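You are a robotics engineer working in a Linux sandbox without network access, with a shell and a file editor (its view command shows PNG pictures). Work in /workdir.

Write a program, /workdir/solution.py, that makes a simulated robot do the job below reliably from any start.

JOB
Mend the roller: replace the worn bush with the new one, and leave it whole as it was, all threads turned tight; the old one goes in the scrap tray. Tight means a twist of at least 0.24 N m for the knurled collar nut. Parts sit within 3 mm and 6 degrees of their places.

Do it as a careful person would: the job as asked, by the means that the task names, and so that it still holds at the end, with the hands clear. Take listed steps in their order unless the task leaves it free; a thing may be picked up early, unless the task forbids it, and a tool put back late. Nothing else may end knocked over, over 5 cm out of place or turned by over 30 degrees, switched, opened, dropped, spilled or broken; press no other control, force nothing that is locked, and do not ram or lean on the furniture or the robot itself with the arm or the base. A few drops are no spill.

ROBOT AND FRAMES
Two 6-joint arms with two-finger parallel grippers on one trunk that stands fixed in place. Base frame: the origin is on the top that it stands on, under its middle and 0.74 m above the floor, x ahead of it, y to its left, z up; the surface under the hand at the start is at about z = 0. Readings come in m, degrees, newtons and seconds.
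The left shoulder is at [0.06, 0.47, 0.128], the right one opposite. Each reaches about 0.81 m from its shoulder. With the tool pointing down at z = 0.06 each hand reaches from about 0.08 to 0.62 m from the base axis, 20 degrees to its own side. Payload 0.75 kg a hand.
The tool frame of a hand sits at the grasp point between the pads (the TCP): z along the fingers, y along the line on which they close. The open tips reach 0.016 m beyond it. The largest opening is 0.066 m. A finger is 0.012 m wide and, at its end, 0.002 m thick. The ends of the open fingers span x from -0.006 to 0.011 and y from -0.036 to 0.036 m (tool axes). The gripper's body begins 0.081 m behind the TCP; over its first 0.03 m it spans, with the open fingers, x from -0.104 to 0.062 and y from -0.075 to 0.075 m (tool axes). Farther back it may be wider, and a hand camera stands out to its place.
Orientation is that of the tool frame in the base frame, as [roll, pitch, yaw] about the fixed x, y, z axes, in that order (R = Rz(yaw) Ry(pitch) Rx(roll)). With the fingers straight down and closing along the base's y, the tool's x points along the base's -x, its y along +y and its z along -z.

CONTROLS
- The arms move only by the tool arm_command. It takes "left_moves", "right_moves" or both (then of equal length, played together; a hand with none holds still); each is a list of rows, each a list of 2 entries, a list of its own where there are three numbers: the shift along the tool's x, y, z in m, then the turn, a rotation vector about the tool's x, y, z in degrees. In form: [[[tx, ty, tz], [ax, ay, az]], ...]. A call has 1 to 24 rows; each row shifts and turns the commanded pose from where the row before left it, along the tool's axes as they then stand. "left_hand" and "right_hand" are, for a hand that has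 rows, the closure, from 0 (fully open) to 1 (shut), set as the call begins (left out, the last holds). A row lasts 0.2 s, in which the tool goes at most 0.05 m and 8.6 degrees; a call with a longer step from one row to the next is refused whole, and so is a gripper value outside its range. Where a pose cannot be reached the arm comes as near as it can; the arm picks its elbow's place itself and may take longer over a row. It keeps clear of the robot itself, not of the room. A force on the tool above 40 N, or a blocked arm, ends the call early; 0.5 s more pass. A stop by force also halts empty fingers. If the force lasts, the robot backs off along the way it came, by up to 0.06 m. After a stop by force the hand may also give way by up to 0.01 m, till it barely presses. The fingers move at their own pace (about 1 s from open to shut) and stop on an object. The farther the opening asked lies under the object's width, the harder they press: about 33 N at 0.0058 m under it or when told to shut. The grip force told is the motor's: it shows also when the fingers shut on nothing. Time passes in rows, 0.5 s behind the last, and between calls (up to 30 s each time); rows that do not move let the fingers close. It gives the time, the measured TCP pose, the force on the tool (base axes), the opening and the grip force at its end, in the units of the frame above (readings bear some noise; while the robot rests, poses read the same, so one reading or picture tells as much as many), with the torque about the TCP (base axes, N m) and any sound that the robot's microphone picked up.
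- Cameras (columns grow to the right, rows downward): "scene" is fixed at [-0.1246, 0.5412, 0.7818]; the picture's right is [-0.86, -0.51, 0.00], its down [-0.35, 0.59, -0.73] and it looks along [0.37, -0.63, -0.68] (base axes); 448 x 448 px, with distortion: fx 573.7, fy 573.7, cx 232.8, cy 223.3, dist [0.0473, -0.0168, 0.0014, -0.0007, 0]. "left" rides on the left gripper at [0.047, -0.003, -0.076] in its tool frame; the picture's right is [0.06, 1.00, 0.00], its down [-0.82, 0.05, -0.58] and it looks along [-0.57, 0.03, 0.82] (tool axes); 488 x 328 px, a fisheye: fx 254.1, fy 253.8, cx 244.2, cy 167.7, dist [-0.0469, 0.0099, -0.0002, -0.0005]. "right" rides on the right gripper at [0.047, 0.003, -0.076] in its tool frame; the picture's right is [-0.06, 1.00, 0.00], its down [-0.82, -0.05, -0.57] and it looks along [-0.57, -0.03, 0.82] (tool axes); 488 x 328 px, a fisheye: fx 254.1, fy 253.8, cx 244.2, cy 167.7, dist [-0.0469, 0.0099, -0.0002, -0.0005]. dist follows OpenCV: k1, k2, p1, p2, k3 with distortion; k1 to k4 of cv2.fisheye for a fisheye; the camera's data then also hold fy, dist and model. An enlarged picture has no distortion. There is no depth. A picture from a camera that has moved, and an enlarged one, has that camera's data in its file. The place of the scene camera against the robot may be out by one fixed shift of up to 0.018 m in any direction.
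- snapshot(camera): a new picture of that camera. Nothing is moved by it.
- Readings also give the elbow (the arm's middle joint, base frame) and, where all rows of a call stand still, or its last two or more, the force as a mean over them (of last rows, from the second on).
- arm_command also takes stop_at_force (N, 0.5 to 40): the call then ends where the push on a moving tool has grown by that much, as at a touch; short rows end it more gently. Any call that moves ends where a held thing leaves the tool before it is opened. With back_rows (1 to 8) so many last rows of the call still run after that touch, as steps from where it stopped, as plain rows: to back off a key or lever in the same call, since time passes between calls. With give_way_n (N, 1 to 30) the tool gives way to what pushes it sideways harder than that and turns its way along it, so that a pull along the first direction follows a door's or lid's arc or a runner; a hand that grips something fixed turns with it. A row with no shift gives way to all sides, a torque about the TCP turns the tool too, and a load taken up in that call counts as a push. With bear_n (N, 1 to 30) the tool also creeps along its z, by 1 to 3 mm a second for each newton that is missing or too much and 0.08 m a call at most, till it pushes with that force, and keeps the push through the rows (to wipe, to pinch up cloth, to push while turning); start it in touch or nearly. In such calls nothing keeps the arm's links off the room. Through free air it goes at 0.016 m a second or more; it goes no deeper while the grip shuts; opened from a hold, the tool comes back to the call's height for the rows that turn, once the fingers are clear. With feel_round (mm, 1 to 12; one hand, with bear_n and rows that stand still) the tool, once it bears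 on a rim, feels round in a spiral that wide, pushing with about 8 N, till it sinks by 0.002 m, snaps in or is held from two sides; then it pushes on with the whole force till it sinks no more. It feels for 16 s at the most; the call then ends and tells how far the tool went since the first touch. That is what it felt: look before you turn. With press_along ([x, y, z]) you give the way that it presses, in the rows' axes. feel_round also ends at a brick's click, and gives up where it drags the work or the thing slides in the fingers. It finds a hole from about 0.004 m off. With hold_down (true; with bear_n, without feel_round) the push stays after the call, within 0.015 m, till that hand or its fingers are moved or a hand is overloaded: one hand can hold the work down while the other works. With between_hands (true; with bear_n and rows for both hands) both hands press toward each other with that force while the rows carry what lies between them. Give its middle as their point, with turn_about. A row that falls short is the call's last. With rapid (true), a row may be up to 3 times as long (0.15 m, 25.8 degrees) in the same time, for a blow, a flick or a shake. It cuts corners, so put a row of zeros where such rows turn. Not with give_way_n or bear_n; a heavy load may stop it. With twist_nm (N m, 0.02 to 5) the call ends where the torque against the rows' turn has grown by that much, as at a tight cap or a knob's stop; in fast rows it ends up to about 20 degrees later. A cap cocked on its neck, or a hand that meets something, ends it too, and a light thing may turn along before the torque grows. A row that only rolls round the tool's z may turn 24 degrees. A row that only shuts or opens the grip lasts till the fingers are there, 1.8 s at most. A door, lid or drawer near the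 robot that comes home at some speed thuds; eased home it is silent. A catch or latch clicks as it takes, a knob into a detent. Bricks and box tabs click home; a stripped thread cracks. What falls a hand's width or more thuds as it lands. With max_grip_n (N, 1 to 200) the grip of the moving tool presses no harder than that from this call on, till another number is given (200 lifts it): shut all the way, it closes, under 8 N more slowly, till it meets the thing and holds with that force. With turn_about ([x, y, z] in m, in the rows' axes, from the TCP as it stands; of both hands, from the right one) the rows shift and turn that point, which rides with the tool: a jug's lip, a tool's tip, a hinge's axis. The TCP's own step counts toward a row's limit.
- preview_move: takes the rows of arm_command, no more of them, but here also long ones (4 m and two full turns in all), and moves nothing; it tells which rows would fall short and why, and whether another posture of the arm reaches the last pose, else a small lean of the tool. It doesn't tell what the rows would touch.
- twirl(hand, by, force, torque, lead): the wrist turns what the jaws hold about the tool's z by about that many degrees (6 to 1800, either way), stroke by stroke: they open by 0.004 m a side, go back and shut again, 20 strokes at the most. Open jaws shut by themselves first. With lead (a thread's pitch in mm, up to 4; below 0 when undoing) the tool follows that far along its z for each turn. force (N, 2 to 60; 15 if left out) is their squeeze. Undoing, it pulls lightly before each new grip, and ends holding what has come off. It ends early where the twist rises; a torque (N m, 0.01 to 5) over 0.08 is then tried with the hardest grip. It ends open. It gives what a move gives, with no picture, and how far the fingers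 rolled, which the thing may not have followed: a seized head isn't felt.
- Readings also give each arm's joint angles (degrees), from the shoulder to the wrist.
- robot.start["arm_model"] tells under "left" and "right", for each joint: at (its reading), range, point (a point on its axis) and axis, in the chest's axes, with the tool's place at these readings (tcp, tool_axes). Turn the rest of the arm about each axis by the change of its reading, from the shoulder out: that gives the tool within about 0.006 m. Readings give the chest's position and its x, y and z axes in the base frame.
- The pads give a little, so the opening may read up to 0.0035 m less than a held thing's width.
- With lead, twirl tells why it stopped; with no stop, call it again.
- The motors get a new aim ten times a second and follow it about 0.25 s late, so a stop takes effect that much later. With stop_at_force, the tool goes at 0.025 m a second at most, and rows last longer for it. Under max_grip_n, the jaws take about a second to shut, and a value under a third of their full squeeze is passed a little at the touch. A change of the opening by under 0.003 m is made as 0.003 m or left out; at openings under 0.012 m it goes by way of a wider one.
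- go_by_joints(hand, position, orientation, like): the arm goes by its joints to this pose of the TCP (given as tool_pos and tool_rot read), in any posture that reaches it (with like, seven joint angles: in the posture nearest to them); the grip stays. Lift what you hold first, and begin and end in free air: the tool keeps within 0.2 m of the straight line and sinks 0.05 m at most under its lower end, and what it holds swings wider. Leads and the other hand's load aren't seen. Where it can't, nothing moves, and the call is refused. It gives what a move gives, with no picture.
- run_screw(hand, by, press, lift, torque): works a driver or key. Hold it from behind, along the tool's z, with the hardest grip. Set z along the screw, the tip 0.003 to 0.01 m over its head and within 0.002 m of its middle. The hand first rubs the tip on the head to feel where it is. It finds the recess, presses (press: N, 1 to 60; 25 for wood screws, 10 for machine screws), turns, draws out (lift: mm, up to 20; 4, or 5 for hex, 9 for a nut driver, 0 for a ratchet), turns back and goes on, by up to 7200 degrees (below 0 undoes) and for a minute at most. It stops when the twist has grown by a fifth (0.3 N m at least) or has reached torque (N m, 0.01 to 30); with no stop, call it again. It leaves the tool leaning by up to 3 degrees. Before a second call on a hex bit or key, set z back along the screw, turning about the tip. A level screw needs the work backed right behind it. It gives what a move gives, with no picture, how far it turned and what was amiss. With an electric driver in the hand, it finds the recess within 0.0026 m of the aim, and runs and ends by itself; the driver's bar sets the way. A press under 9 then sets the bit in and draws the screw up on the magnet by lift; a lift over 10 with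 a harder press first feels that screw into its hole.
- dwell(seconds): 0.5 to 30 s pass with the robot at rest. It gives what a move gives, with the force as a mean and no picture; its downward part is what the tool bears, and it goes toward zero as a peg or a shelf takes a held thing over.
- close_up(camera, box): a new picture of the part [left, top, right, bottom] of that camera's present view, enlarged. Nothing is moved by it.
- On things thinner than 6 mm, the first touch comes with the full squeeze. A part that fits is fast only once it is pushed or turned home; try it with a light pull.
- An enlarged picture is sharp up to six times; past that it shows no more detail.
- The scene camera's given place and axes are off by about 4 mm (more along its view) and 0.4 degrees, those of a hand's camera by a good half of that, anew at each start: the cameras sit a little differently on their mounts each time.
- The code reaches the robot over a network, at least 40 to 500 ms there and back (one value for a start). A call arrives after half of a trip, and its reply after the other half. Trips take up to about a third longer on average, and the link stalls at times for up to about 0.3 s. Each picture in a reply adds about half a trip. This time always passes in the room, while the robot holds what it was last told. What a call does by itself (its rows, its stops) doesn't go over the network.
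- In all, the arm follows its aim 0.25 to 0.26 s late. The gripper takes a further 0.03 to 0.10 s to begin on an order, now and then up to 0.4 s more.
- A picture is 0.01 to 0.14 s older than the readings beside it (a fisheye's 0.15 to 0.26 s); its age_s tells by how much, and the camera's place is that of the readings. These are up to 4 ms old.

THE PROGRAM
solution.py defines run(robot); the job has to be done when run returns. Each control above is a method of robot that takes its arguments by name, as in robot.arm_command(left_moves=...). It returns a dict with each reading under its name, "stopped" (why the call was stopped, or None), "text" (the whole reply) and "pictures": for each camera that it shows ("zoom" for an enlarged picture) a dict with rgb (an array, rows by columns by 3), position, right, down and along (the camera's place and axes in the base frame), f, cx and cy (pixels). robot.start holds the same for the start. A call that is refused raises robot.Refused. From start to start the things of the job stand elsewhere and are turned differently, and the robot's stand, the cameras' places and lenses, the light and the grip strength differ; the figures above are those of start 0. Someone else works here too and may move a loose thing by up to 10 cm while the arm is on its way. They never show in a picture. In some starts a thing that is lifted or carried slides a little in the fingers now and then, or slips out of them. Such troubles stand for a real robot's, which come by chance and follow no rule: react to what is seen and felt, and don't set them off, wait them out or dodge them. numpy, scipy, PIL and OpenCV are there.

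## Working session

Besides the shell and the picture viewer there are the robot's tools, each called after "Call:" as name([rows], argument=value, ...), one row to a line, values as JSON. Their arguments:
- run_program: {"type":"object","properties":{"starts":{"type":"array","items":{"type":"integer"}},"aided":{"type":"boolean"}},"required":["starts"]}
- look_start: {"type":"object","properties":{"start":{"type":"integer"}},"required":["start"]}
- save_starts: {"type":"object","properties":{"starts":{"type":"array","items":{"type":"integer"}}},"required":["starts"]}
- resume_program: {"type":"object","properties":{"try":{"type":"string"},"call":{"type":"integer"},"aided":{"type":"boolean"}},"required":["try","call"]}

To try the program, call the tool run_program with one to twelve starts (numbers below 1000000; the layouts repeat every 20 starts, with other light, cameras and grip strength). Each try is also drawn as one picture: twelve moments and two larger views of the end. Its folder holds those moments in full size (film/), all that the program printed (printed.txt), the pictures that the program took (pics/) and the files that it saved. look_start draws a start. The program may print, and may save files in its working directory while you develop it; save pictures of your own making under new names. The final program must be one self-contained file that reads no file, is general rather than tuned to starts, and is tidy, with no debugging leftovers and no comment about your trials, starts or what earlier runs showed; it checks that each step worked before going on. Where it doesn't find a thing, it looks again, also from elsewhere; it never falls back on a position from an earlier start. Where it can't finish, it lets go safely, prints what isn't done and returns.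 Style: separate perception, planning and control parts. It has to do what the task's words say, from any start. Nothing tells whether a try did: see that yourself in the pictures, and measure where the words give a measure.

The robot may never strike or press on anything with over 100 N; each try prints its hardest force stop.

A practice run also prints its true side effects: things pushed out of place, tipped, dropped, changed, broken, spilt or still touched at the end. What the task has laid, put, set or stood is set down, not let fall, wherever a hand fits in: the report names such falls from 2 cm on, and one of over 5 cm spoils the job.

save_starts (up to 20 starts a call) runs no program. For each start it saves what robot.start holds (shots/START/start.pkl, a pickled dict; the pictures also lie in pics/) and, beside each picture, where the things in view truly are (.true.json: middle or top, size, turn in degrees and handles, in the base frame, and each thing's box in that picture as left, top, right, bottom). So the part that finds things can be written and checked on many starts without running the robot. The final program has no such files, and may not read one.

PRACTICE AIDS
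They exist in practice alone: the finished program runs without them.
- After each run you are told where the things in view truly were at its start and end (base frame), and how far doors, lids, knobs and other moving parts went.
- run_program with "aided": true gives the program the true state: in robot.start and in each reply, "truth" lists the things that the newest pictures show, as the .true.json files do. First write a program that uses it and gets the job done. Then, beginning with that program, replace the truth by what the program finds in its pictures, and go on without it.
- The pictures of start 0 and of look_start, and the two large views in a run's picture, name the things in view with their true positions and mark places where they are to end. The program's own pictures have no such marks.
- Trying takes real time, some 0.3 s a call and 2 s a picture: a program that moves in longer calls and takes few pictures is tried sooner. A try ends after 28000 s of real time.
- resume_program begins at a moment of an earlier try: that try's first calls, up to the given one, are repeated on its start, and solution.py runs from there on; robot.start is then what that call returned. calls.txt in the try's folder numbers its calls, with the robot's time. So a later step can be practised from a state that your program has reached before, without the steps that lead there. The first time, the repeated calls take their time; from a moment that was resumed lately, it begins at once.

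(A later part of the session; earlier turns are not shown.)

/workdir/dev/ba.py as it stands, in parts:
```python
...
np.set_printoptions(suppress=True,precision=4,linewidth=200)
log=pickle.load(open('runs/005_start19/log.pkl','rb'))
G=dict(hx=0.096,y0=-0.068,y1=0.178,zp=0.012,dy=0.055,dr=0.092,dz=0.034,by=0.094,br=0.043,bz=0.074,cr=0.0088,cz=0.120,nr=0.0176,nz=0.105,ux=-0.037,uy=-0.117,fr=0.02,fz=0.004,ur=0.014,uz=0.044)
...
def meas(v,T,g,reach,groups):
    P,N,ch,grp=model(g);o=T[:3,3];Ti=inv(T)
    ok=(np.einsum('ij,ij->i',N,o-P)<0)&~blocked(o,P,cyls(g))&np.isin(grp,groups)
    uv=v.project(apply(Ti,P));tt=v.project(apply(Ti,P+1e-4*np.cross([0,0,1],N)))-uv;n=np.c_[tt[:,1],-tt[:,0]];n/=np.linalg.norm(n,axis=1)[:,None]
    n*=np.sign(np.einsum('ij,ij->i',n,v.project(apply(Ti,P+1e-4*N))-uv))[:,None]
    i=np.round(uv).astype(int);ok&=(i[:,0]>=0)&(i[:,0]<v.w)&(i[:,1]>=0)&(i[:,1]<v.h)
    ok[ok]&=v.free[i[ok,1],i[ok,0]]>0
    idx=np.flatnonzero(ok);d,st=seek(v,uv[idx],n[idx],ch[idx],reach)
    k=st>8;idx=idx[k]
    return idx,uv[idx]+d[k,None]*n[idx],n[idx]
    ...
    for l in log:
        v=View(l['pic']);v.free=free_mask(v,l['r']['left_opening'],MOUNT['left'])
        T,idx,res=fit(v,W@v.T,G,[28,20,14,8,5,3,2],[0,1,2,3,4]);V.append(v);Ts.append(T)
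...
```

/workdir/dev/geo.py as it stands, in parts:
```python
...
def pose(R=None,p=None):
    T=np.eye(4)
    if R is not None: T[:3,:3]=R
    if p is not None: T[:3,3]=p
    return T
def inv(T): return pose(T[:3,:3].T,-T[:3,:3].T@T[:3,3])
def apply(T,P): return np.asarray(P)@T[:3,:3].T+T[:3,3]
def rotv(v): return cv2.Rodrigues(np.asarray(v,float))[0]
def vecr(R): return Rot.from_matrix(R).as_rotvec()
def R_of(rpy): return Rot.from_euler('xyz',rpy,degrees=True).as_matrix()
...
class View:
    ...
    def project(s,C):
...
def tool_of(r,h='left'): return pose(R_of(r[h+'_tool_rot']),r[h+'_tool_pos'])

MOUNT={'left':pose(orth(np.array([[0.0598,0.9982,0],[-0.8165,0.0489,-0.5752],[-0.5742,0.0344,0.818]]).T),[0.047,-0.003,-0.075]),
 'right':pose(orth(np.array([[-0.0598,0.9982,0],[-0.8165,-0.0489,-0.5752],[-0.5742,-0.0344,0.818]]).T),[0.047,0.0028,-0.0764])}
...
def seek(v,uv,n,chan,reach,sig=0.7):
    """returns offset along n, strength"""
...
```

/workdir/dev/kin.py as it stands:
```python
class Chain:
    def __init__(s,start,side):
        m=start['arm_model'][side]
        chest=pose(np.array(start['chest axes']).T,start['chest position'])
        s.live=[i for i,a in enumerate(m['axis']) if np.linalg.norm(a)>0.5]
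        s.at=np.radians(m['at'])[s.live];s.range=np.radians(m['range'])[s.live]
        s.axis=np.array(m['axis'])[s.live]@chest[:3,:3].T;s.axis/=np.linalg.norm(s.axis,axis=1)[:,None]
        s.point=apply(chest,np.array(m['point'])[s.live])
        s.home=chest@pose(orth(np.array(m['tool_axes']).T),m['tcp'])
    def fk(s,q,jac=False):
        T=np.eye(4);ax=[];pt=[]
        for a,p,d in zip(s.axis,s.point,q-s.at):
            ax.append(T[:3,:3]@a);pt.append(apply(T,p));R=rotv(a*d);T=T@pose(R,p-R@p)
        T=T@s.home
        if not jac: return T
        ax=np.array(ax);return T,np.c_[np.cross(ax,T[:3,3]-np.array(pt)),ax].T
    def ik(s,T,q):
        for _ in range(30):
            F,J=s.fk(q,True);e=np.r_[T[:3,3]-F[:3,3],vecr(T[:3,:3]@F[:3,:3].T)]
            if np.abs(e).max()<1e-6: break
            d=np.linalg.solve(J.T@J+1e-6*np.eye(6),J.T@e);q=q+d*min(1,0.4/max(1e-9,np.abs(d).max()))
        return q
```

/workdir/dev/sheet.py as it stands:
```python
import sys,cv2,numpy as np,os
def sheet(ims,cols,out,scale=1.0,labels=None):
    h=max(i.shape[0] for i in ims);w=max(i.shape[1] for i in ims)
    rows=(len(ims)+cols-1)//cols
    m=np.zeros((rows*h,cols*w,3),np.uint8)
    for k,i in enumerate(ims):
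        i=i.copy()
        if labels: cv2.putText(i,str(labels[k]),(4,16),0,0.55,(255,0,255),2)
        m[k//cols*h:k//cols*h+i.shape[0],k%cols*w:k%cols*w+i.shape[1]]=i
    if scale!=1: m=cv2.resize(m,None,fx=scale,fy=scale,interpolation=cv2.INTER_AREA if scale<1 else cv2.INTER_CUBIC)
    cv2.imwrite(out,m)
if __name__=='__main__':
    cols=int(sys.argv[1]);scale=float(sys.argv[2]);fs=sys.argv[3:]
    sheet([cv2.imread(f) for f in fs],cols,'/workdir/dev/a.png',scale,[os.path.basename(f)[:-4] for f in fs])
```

```bash
cd /workdir; cat > dev/arm.py <<'E'
STILL=[[0,0,0],[0,0,0]]
class Arm:
    def __init__(s,robot,side):
        s.robot=robot;s.side=side;s.chain=Chain(robot.start,side)
        s.band=np.radians([0.2,0.75,0.42,0.22,0.28,0.22]);s.lag=np.zeros(6)
        s.take(robot.start)
    def take(s,r):
        s.reply=r;s.read=tool_of(r,s.side)
        qm=np.radians(r[s.side+'_joint angles'])[s.chain.live]
        s.q=s.chain.ik(s.read,qm);s.opening=r[s.side+'_opening'];s.force=np.array(r[s.side+'_wrist_force'])
    def call(s,rows,grip=None,**kw):
        kw[s.side+'_moves']=rows
        if grip is not None: kw[s.side+'_hand']=grip
        r=s.robot.arm_command(**kw);s.take(r);return r
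    def rows(s,qs):
        C=s.chain.fk(s.q+s.lag);out=[]
        for q in qs:
            T=s.chain.fk(q);D=inv(C)@T;out.append([D[:3,3].tolist(),np.degrees(vecr(D[:3,:3])).tolist()]);C=T
        return out
    def go(s,T,step=0.025,extra=0,hold=2,**kw):
        d=T[:3,3]-s.read[:3,3];w=vecr(s.read[:3,:3].T@T[:3,:3])
        n=int(max(1,np.ceil(np.linalg.norm(d)/step),np.ceil(np.degrees(np.linalg.norm(w))/6)))
        qs=[];q=s.q;lag=s.lag
        for i in range(1,n+1):
            q2=s.chain.ik(pose(s.read[:3,:3]@rotv(w*i/n),s.read[:3,3]+d*i/n),q)
            mv=np.abs(q2-q)>np.radians(0.025)
            lag=np.where(mv,np.sign(q2-q)*(s.band+extra),lag);q=q2;qs.append(q+lag)
        q0=s.q;end=lag
        qs+=[qs[-1]]*hold+[q]
        r=s.call(s.rows(qs),**kw)
        s.lag=np.clip(np.clip(q+end-s.q,-s.band,s.band)-end,-s.band,s.band)
        return r
    def miss(s,T): return np.r_[(T[:3,3]-s.read[:3,3])*1000,np.degrees(vecr(T[:3,:3]@s.read[:3,:3].T))]
E
cat > dev/x2.py <<'E'
def run(robot):
    np.set_printoptions(suppress=True,precision=2,linewidth=200)
    a=Arm(robot,'left');R0=R_of([180,0,180]);rng=np.random.default_rng(0)
    a.go(pose(R0,[0.2,0.15,0.22]))
    for P in ([0.2,0.15,0.2],[0.2,0.15,0.17],[0.202,0.149,0.17],[0.2,0.0,0.2],[0.2,0.0,0.12],[0.2,0.0,0.16]):
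        T=pose(R0,P);print(P)
        for k in range(5):
            a.go(T);print('  ',a.miss(T),np.degrees(a.chain.ik(T,a.q)-a.q),np.degrees(a.lag))
        a.take(robot.dwell(seconds=2));print('  dw',a.miss(T))
E
cat dev/geo.py dev/kin.py dev/arm.py dev/x2.py > solution.py
```

```text
(no output)
```

Call:
run_program(starts=[19])

```text
start 19: the program ran to its end; ended at 70 s after 37 calls; force stops 0; side effects: none; picture: runs/007_start19/film.png
truly, at the start (base frame, m): new bush middle [0.153, 0.033, 0.022], turned -174.0 degrees; steel sleeve middle [0.19, 0.15, 0.058], turned -90.0 degrees; thrust collar middle [0.19, 0.15, 0.084], turned -90.0 degrees; knurled collar nut middle [0.19, 0.15, 0.097], turned -90.0 degrees; grease nipple cap middle [0.19, 0.15, 0.113], turned -90.0 degrees; scrap tray top [0.21, -0.2, 0.004], turned -93.0 degrees; roller leaflet middle [0.429, 0.09, 0.133], turned -98.0 degrees; scrap tray middle [0.21, -0.2, 0.018], turned -93.0 degrees
truly, at the end (base frame, m): new bush middle [0.153, 0.033, 0.022], turned -174.0 degrees; steel sleeve middle [0.19, 0.15, 0.058], turned -90.0 degrees; thrust collar middle [0.19, 0.15, 0.084], turned -90.0 degrees; knurled collar nut middle [0.19, 0.15, 0.097], turned -90.0 degrees; grease nipple cap middle [0.19, 0.15, 0.113], turned -90.0 degrees; scrap tray top [0.21, -0.2, 0.004], turned -93.0 degrees; roller leaflet middle [0.429, 0.09, 0.133], turned -98.0 degrees; scrap tray middle [0.21, -0.2, 0.018], turned -93.0 degrees
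09 -0.08  0.02  0.13] [ 0.01  0.    0.   -0.08  0.02  0.13]
  dw [ 0.5 -0.5 -1.4  0.2 -0.   0.1]
[0.202, 0.149, 0.17]
   [ 0.4 -1.5 -1.2  0.2  0.1  0.1] [ 0.03  0.47 -0.32  0.01  0.08  0.13] [0.03 0.   0.   0.01 0.08 0.13]
   [-0.5  0.5 -0.6  0.   0.1  0.2] [-0.01 -0.07  0.2   0.09 -0.09  0.17] [-0.01 -0.07  0.2   0.09 -0.09  0.  ]
   [-0.1  1.2 -0.4  0.2 -0.   0.1] [-0.02 -0.08  0.17 -0.08  0.09  0.1 ] [-0.02  0.    0.   -0.08  0.09  0.  ]
   [-0.5  0.8 -0.4  0.1  0.1 -0.3] [-0.01 -0.07  0.16  0.05  0.04 -0.32] [-0.01  0.    0.    0.05  0.   -0.22]
   [ 0.1  0.6 -0.2  0.1 -0.1 -0.2] [ 0.02 -0.05  0.1  -0.13  0.   -0.15] [ 0.02  0.    0.   -0.13  0.    0.  ]
  dw [ 0.2  0.5 -0.1  0.1 -0.1 -0.2]
[0.2, 0.0, 0.2]
   [ 0.6 -1.3  1.2 -0.4 -0.  -0.2] [-0.07  0.06 -0.32  0.11 -0.12 -0.26] [-0.07  0.    0.    0.11 -0.12 -0.22]
   [-0.4  2.2  2.9 -0.2 -0.1 -0.2] [-0.01 -0.71  0.61 -0.04 -0.12 -0.22] [ 0.   -0.71  0.42 -0.04  0.    0.  ]
   [-1.1  2.   6.3 -0.4  0.   0.4] [ 0.01 -0.77  0.06  0.12  0.33  0.42] [0.01 0.   0.   0.12 0.28 0.22]
   [ 0.1  0.3  3.1 -0.4 -0.1  0. ] [-0.03 -0.36 -0.01  0.02 -0.05 -0.03] [-0.03  0.   -0.01  0.   -0.05 -0.03]
   [-0.2  1.3  1.5  0.   0.   0.1] [-0.02 -0.3   0.21  0.    0.09  0.08] [0.   0.   0.21 0.   0.09 0.08]
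  dw [-0.1  1.2  0.8  0.   0.   0.1]
[0.2, 0.0, 0.12]
   [ 0.2  0.  -5.4  0.7  0.2  0. ] [-0.02  0.73 -0.16 -0.01  0.16 -0.02] [-0.02  0.   -0.16 -0.01  0.16 -0.02]
   [-0.3  0.7 -2.   0.3  0.1  0. ] [0.01 0.14 0.16 0.01 0.02 0.  ] [0.01 0.   0.16 0.01 0.   0.  ]
   [ 0.2 -0.3  0.  -0.2 -0.1  0. ] [ 0.   -0.09  0.15 -0.04 -0.28  0.01] [ 0.   -0.09  0.   -0.04 -0.28  0.01]
   [-0.5  0.6 -0.2  0.1  0.  -0. ] [ 0.05 -0.08  0.16 -0.03  0.01  0.05] [0.05 0.   0.   0.   0.01 0.05]
   [-0.1  0.   0.1 -0.1  0.  -0. ] [-0.   -0.08  0.12  0.03 -0.13 -0.  ] [-0.    0.    0.    0.03 -0.13 -0.  ]
  dw [ 0.  -0.2  0.4 -0.1  0.  -0. ]
[0.2, 0.0, 0.16]
   [-0.2 -0.9  4.2 -0.9 -0.3  0.1] [ 0.06 -0.62  0.2  -0.03 -0.53  0.17] [ 0.06  0.    0.2  -0.03 -0.28  0.17]
   [-0.8  0.1  0.2  0.2  0.1  0.1] [ 0.07  0.1  -0.21  0.04  0.32  0.17] [ 0.    0.1  -0.21  0.04  0.28  0.  ]
   [ 1.5  0.1 -0.3  0.   0.   0.1] [-0.17  0.08 -0.07 -0.   -0.01 -0.07] [-0.17  0.    0.   -0.   -0.01 -0.07]
   [-0.6  0.7 -2.1  0.3  0.1  0.1] [ 0.04  0.07  0.28  0.01 -0.04  0.14] [ 0.04  0.    0.28  0.01 -0.04  0.14]
   [ 0.3 -0.8  0.6 -0.1  0.   0.1] [-0.02  0.12 -0.31  0.03  0.09  0.08] [-0.02  0.   -0.31  0.03  0.09  0.  ]
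  dw [-0.5  0.   0.5  0.2  0.1  0.1]
```

```bash
cd /workdir; for d in $(ls -d runs/* | tail -1); do echo $d; cat $d/printed.txt; done
```

```text
runs/007_start19
[0.2, 0.15, 0.2]
   [ 0.3  0.6 -0.8 -0.1  0.4 -0.1] [-0.32 -0.02  0.18  0.41 -0.09 -0.46] [0. 0. 0. 0. 0. 0.]
   [-0.2  0.2  0.3  0.1 -0.2 -0.1] [ 0.14 -0.05 -0.   -0.22  0.06  0.07] [ 0.14 -0.05 -0.   -0.22  0.06  0.07]
   [-0.4 -0.2  0.2  0.   0.  -0. ] [ 0.07  0.   -0.04  0.    0.04  0.07] [ 0.    0.   -0.04  0.    0.    0.  ]
   [-0.4 -0.1  0.2  0.   0.  -0. ] [ 0.07 -0.02 -0.02  0.    0.04  0.07] [ 0.   -0.02  0.    0.    0.    0.  ]
   [-0.2 -0.1  0.3  0.   0.  -0. ] [ 0.04 -0.   -0.05  0.    0.06  0.04] [ 0.   -0.   -0.05  0.    0.    0.  ]
  dw [-0.1 -0.1  0.2 -0.1 -0.  -0. ]
[0.2, 0.15, 0.17]
   [ 0.   1.1  2.  -0.2 -0.1  0. ] [-0.07 -0.4   0.09 -0.01  0.09 -0.06] [-0.07 -0.4   0.   -0.01  0.09 -0.06]
   [ 0.1 -0.2  4.1 -0.4 -0.2  0.1] [ 0.01 -0.4  -0.32 -0.02  0.28  0.12] [ 0.01  0.   -0.32 -0.02  0.    0.12]
   [ 0.6 -0.8  2.3 -0.5 -0.3  0.1] [ 0.   -0.28 -0.12 -0.07 -0.18  0.12] [ 0.    0.    0.   -0.07 -0.18  0.  ]
   [ 0.7 -0.9 -0.9  0.   0.  -0.3] [-0.05  0.24 -0.1  -0.   -0.13 -0.35] [-0.05  0.24  0.    0.    0.   -0.22]
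   [ 0.4 -0.4 -1.1  0.2 -0.   0.1] [ 0.01  0.25 -0.09 -0.08  0.02  0.13] [ 0.01  0.    0.   -0.08  0.02  0.13]
  dw [ 0.5 -0.5 -1.4  0.2 -0.   0.1]
[0.202, 0.149, 0.17]
   [ 0.4 -1.5 -1.2  0.2  0.1  0.1] [ 0.03  0.47 -0.32  0.01  0.08  0.13] [0.03 0.   0.   0.01 0.08 0.13]
   [-0.5  0.5 -0.6  0.   0.1  0.2] [-0.01 -0.07  0.2   0.09 -0.09  0.17] [-0.01 -0.07  0.2   0.09 -0.09  0.  ]
   [-0.1  1.2 -0.4  0.2 -0.   0.1] [-0.02 -0.08  0.17 -0.08  0.09  0.1 ] [-0.02  0.    0.   -0.08  0.09  0.  ]
   [-0.5  0.8 -0.4  0.1  0.1 -0.3] [-0.01 -0.07  0.16  0.05  0.04 -0.32] [-0.01  0.    0.    0.05  0.   -0.22]
   [ 0.1  0.6 -0.2  0.1 -0.1 -0.2] [ 0.02 -0.05  0.1  -0.13  0.   -0.15] [ 0.02  0.    0.   -0.13  0.    0.  ]
  dw [ 0.2  0.5 -0.1  0.1 -0.1 -0.2]
[0.2, 0.0, 0.2]
   [ 0.6 -1.3  1.2 -0.4 -0.  -0.2] [-0.07  0.06 -0.32  0.11 -0.12 -0.26] [-0.07  0.    0.    0.11 -0.12 -0.22]
   [-0.4  2.2  2.9 -0.2 -0.1 -0.2] [-0.01 -0.71  0.61 -0.04 -0.12 -0.22] [ 0.   -0.71  0.42 -0.04  0.    0.  ]
   [-1.1  2.   6.3 -0.4  0.   0.4] [ 0.01 -0.77  0.06  0.12  0.33  0.42] [0.01 0.   0.   0.12 0.28 0.22]
   [ 0.1  0.3  3.1 -0.4 -0.1  0. ] [-0.03 -0.36 -0.01  0.02 -0.05 -0.03] [-0.03  0.   -0.01  0.   -0.05 -0.03]
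   [-0.2  1.3  1.5  0.   0.   0.1] [-0.02 -0.3   0.21  0.    0.09  0.08] [0.   0.   0.21 0.   0.09 0.08]
  dw [-0.1  1.2  0.8  0.   0.   0.1]
[0.2, 0.0, 0.12]
   [ 0.2  0.  -5.4  0.7  0.2  0. ] [-0.02  0.73 -0.16 -0.01  0.16 -0.02] [-0.02  0.   -0.16 -0.01  0.16 -0.02]
   [-0.3  0.7 -2.   0.3  0.1  0. ] [0.01 0.14 0.16 0.01 0.02 0.  ] [0.01 0.   0.16 0.01 0.   0.  ]
   [ 0.2 -0.3  0.  -0.2 -0.1  0. ] [ 0.   -0.09  0.15 -0.04 -0.28  0.01] [ 0.   -0.09  0.   -0.04 -0.28  0.01]
   [-0.5  0.6 -0.2  0.1  0.  -0. ] [ 0.05 -0.08  0.16 -0.03  0.01  0.05] [0.05 0.   0.   0.   0.01 0.05]
   [-0.1  0.   0.1 -0.1  0.  -0. ] [-0.   -0.08  0.12  0.03 -0.13 -0.  ] [-0.    0.    0.    0.03 -0.13 -0.  ]
  dw [ 0.  -0.2  0.4 -0.1  0.  -0. ]
[0.2, 0.0, 0.16]
   [-0.2 -0.9  4.2 -0.9 -0.3  0.1] [ 0.06 -0.62  0.2  -0.03 -0.53  0.17] [ 0.06  0.    0.2  -0.03 -0.28  0.17]
   [-0.8  0.1  0.2  0.2  0.1  0.1] [ 0.07  0.1  -0.21  0.04  0.32  0.17] [ 0.    0.1  -0.21  0.04  0.28  0.  ]
   [ 1.5  0.1 -0.3  0.   0.   0.1] [-0.17  0.08 -0.07 -0.   -0.01 -0.07] [-0.17  0.    0.   -0.   -0.01 -0.07]
   [-0.6  0.7 -2.1  0.3  0.1  0.1] [ 0.04  0.07  0.28  0.01 -0.04  0.14] [ 0.04  0.    0.28  0.01 -0.04  0.14]
   [ 0.3 -0.8  0.6 -0.1  0.   0.1] [-0.02  0.12 -0.31  0.03  0.09  0.08] [-0.02  0.   -0.31  0.03  0.09  0.  ]
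  dw [-0.5  0.   0.5  0.2  0.1  0.1]
```

```bash
cd /workdir; cat > dev/t3.py <<'E'
import sys;sys.path.insert(0,'dev')
from geo import *
from sheet import sheet
import pickle
ims=[]
for i in range(8):
    s=pickle.load(open(f'shots/{i}/start.pkl','rb'))
    for h in ['left','right']:
        v=View(s['pictures'][h]);im=np.clip(255*(v.rgb[:,:,::-1]/255.)**0.6,0,255).astype(np.uint8)
        im=cv2.resize(im,None,fx=3,fy=3,interpolation=cv2.INTER_CUBIC)
        for sg in(1,-1):
            for q in v.project(apply(inv(MOUNT[h]),(np.array([[.006,0,.016],[-.006,0,.016],[0,0,0]])+[0,.033,0])*[1,sg,1])): cv2.circle(im,tuple((q*3+1).astype(int)),2,(255,0,255),-1)
        ims.append(np.hstack([im[290:500,400:590],im[290:500,890:1080]]))
sheet(ims,4,'dev/a.png')
E
python3 dev/t3.py
```

```text
(no output)
```

View /workdir/dev/a.png

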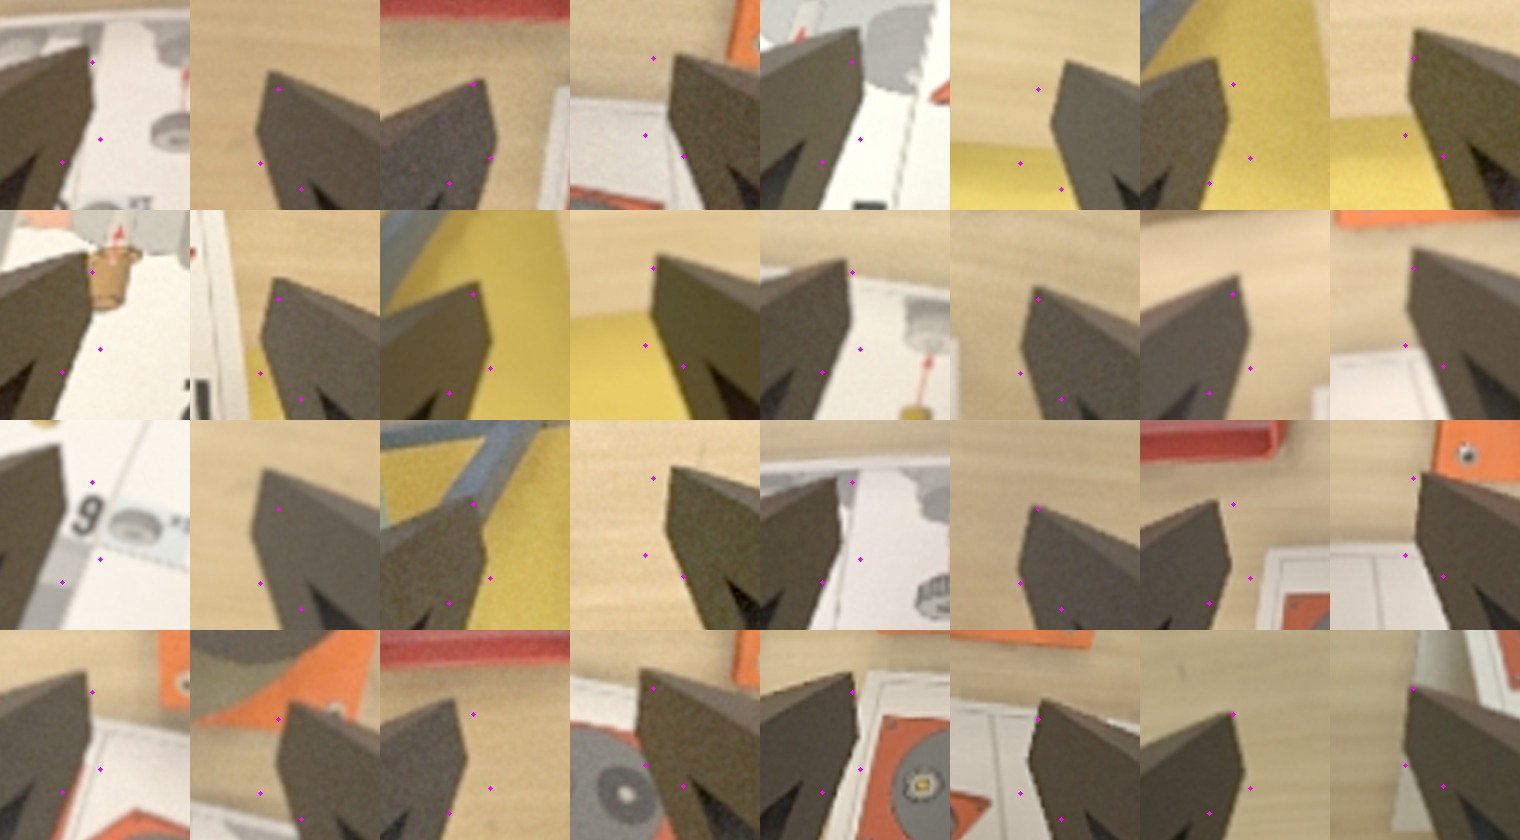

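```bash
cd /workdir; cat > dev/fing.py <<'E'
import sys;sys.path.insert(0,'dev')
from geo import *
from sheet import sheet
import pickle
from scipy.optimize import least_squares
np.set_printoptions(suppress=True,precision=2,linewidth=200)
obs=[]
for i in range(20):
    s=pickle.load(open(f'shots/{i}/start.pkl','rb'))
    for k,h in enumerate(['left','right']): obs.append((View(s['pictures'][h]),h,s[h+'_opening'],2*i+k))
log=pickle.load(open('runs/005_start19/log.pkl','rb'))
for k in (22,23,24,3,7,10): obs.append((View(log[k]['pic']),'left',log[k]['r']['left_opening'],38))
# A.x A.y A.z B.x B.y C.x C.y D.x D.y
F0=np.array([8.5,1.0,16,-0.5,0,13,22,-8,0.0])/1000;SIG=np.array([3,2,1,3,.5,3,10,10,.5])/1000
def edges(F,o):
    A=F[:3];B=np.array([F[3],F[4],F[2]]);C=np.array([F[5],F[6],-0.02]);D=np.array([F[7],F[8],-0.04])
    P=[];Q=[]
    for s in(1,-1):
        for a,b,n,lo,hi in((A,C,16,.08,.8),(A,B,8,.2,.8),(B,D,16,.08,.95)):
            t=np.linspace(lo,hi,n)[:,None];p=a+(b-a)*t
            P.append((p+[0,o/2,0])*[1,s,1]);d=(b-a)*[1,s,1]*s*(1 if b is C else -1);Q.append(np.tile(d/np.linalg.norm(d),(n,1)))
    return np.vstack(P),np.vstack(Q)
def mount(h,x): return pose(rotv(x[3:6]),None)@pose(None,None)@pose(MOUNT[h][:3,:3],None) if False else pose(rotv(x[3:6])@MOUNT[h][:3,:3],MOUNT[h][:3,3]+x[:3])
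def meas(v,M,F,o,reach):
    P,Q=edges(F,o);Mi=inv(M);uv=v.project(apply(Mi,P));t=v.project(apply(Mi,P+1e-4*Q))-uv;n=np.c_[t[:,1],-t[:,0]];n/=np.linalg.norm(n,axis=1)[:,None]
    d,st=seek(v,uv,n,np.tile([.5,.5,0],(len(uv),1)),reach);k=np.flatnonzero(st>8)
    return k,uv[k]+d[k,None]*n[k],n[k]
X=np.zeros((40,6));F=F0.copy();PS=np.r_[[0.002]*3,[np.radians(.2)]*3]
for reach in (14,14,10,8,5,3,2,2,2):
    M=[meas(v,mount(h,X[j]),F,o,reach) for v,h,o,j in obs]
    def f(x):
        Fx=x[:9];Xx=x[9:].reshape(40,6);out=[]
        for (v,h,o,j),(k,q,n) in zip(obs,M): out.append(np.einsum('ij,ij->i',v.project(apply(inv(mount(h,Xx[j])),edges(Fx,o)[0][k]))-q,n))
        return np.concatenate(out+[.6*(Fx-F0)/SIG,.6*(Xx/PS).ravel()])
    x=np.r_[F,X.ravel()];r0=f(x)
    J=np.zeros((len(r0),len(x)));own=np.concatenate([[j]*len(m[0]) for (_,_,_,j),m in zip(obs,M)]+[[-1]*9,np.repeat(np.arange(40),6)])
    for i in range(9): J[:,i]=(f(x+1e-6*np.eye(len(x))[i])-r0)/1e-6
    for i in range(6):
        e=np.zeros(len(x));e[9+i::6]=1e-6;d=(f(x+e)-r0)/1e-6;k=np.flatnonzero(own>=0);J[k,9+6*own[k]+i]=d[k]
    dx=np.zeros(len(x))
    for _ in range(6):
        r=r0+J@dx;w=1/np.sqrt(1+(r/max(.4,reach/4))**2);w[-249:]=1;dx=-np.linalg.lstsq(J*w[:,None],r0*w,rcond=None)[0]
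    x+=dx;F=x[:9];X=x[9:].reshape(40,6);print(np.median(np.abs(f(x))).round(3),len(r0),F*1000)
print(np.c_[X[:,:3]*1000,np.degrees(X[:,3:])].reshape(20,12));print(X[::2].mean(0)*1000,X[1::2].mean(0)*1000,X.std(0)*1000)
ims=[]
for v,h,o,j in obs[:4]+obs[40:42]:
    im=cv2.resize(v.rgb[:,:,::-1],None,fx=1.5,fy=1.5)
    for p in v.project(apply(inv(mount(h,X[j])),edges(F,o)[0])): cv2.circle(im,tuple(np.round(p*1.5+.25).astype(int)),1,(0,255,0),-1)
    ims.append(im[120:420])
sheet(ims,2,'dev/a.png')
E
time python3 dev/fing.py
```

```text
0.223 3773 [  8.74   0.42  16.67  -1.56   0.25  15.29  19.79 -17.92   4.09]
0.109 3892 [  8.87   0.21  16.22  -1.5    0.16  15.43  18.82 -20.72   5.25]
0.091 3889 [  8.88   0.23  16.18  -1.51   0.18  15.47  18.46 -20.84   5.31]
0.087 3880 [  8.9    0.22  16.13  -1.48   0.16  15.42  18.59 -20.88   5.34]
0.081 3858 [  8.92   0.22  16.11  -1.46   0.16  15.43  18.46 -20.86   5.33]
0.079 3823 [  8.92   0.22  16.1   -1.45   0.15  15.44  18.44 -20.68   5.24]
0.076 3773 [  8.91   0.23  16.17  -1.48   0.18  15.51  18.17 -19.74   4.74]
0.076 3753 [  8.91   0.23  16.19  -1.49   0.18  15.55  18.04 -19.22   4.47]
0.078 3748 [  8.92   0.21  16.18  -1.48   0.18  15.61  17.86 -18.6    4.14]
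[[ 0.87  0.97 -2.93 -0.1   0.11  0.01  1.27 -2.16  1.01  0.09 -0.01  0.05]
 [-3.1  -1.81  1.59  0.19 -0.05 -0.18 -2.39  1.12  1.19  0.09 -0.01 -0.1 ]
 [ 0.03  0.66 -1.96 -0.17 -0.02  0.03  1.49 -0.54 -2.17  0.01 -0.08  0.12]
 [ 0.75  0.75 -1.24 -0.08  0.07 -0.03  0.92 -0.45 -3.15 -0.12 -0.06  0.13]
 [-3.25  3.19  0.41 -0.3  -0.08 -0.   -0.23 -1.3   2.16 -0.08  0.03  0.29]
 [ 1.34  1.67  0.94 -0.03  0.01 -0.11 -0.23  0.37  3.69 -0.08  0.03 -0.02]
 [-1.35 -0.13  1.64 -0.   -0.02 -0.02 -0.21  1.92 -0.28 -0.21 -0.08  0.05]
 [ 0.06 -0.21 -1.42 -0.07 -0.04 -0.01  2.68  0.33 -1.29 -0.08 -0.09 -0.04]
 [-1.18  1.49  1.27 -0.15 -0.03 -0.03 -2.17 -0.54  3.94 -0.02 -0.09  0.05]
 [-1.52  0.45  1.96  0.01  0.06 -0.09  0.57  1.14 -0.75  0.01  0.   -0.06]
 [-2.81 -1.17  2.23 -0.22  0.06  0.19  0.24 -0.35  2.24 -0.01  0.    0.05]
 [-1.12 -0.7  -0.57  0.13  0.12 -0.19 -1.26 -1.05 -1.94  0.05 -0.03  0.16]
 [-0.43  0.72 -2.9  -0.05  0.13 -0.04  2.32  1.33 -2.15 -0.07  0.02  0.08]
 [ 0.23  1.13 -0.3  -0.04 -0.04 -0.17  0.81  0.03 -2.13 -0.08 -0.06  0.15]
 [-4.09  1.08  4.37 -0.12  0.08  0.03  2.05  1.9   2.   -0.09  0.01  0.18]
 [ 0.32 -0.81 -3.2   0.04  0.03  0.    1.78 -0.02  1.97 -0.03 -0.02  0.07]
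 [ 5.83  1.47 -3.86 -0.35  0.08  0.2   0.15  3.94  0.9  -0.34 -0.07  0.15]
 [-0.1  -0.43 -3.46 -0.27 -0.09  0.2  -4.7  -1.12  3.71 -0.15 -0.04  0.18]
 [ 2.26  0.57  0.5   0.   -0.   -0.16  1.77 -0.53 -1.27 -0.21 -0.01  0.22]
 [-0.69 -1.25 -2.83  0.19  0.15 -0.06  2.59 -2.2  -4.02  0.05 -0.04  0.05]]
[-0.4   0.38 -0.49 -1.21  0.47 -0.38] [ 0.37  0.09  0.18 -1.13 -0.52  1.52] [2.03 1.32 2.33 2.22 1.11 2.06]
real	0m6.225s
user	0m9.647s
sys	0m0.442s
```

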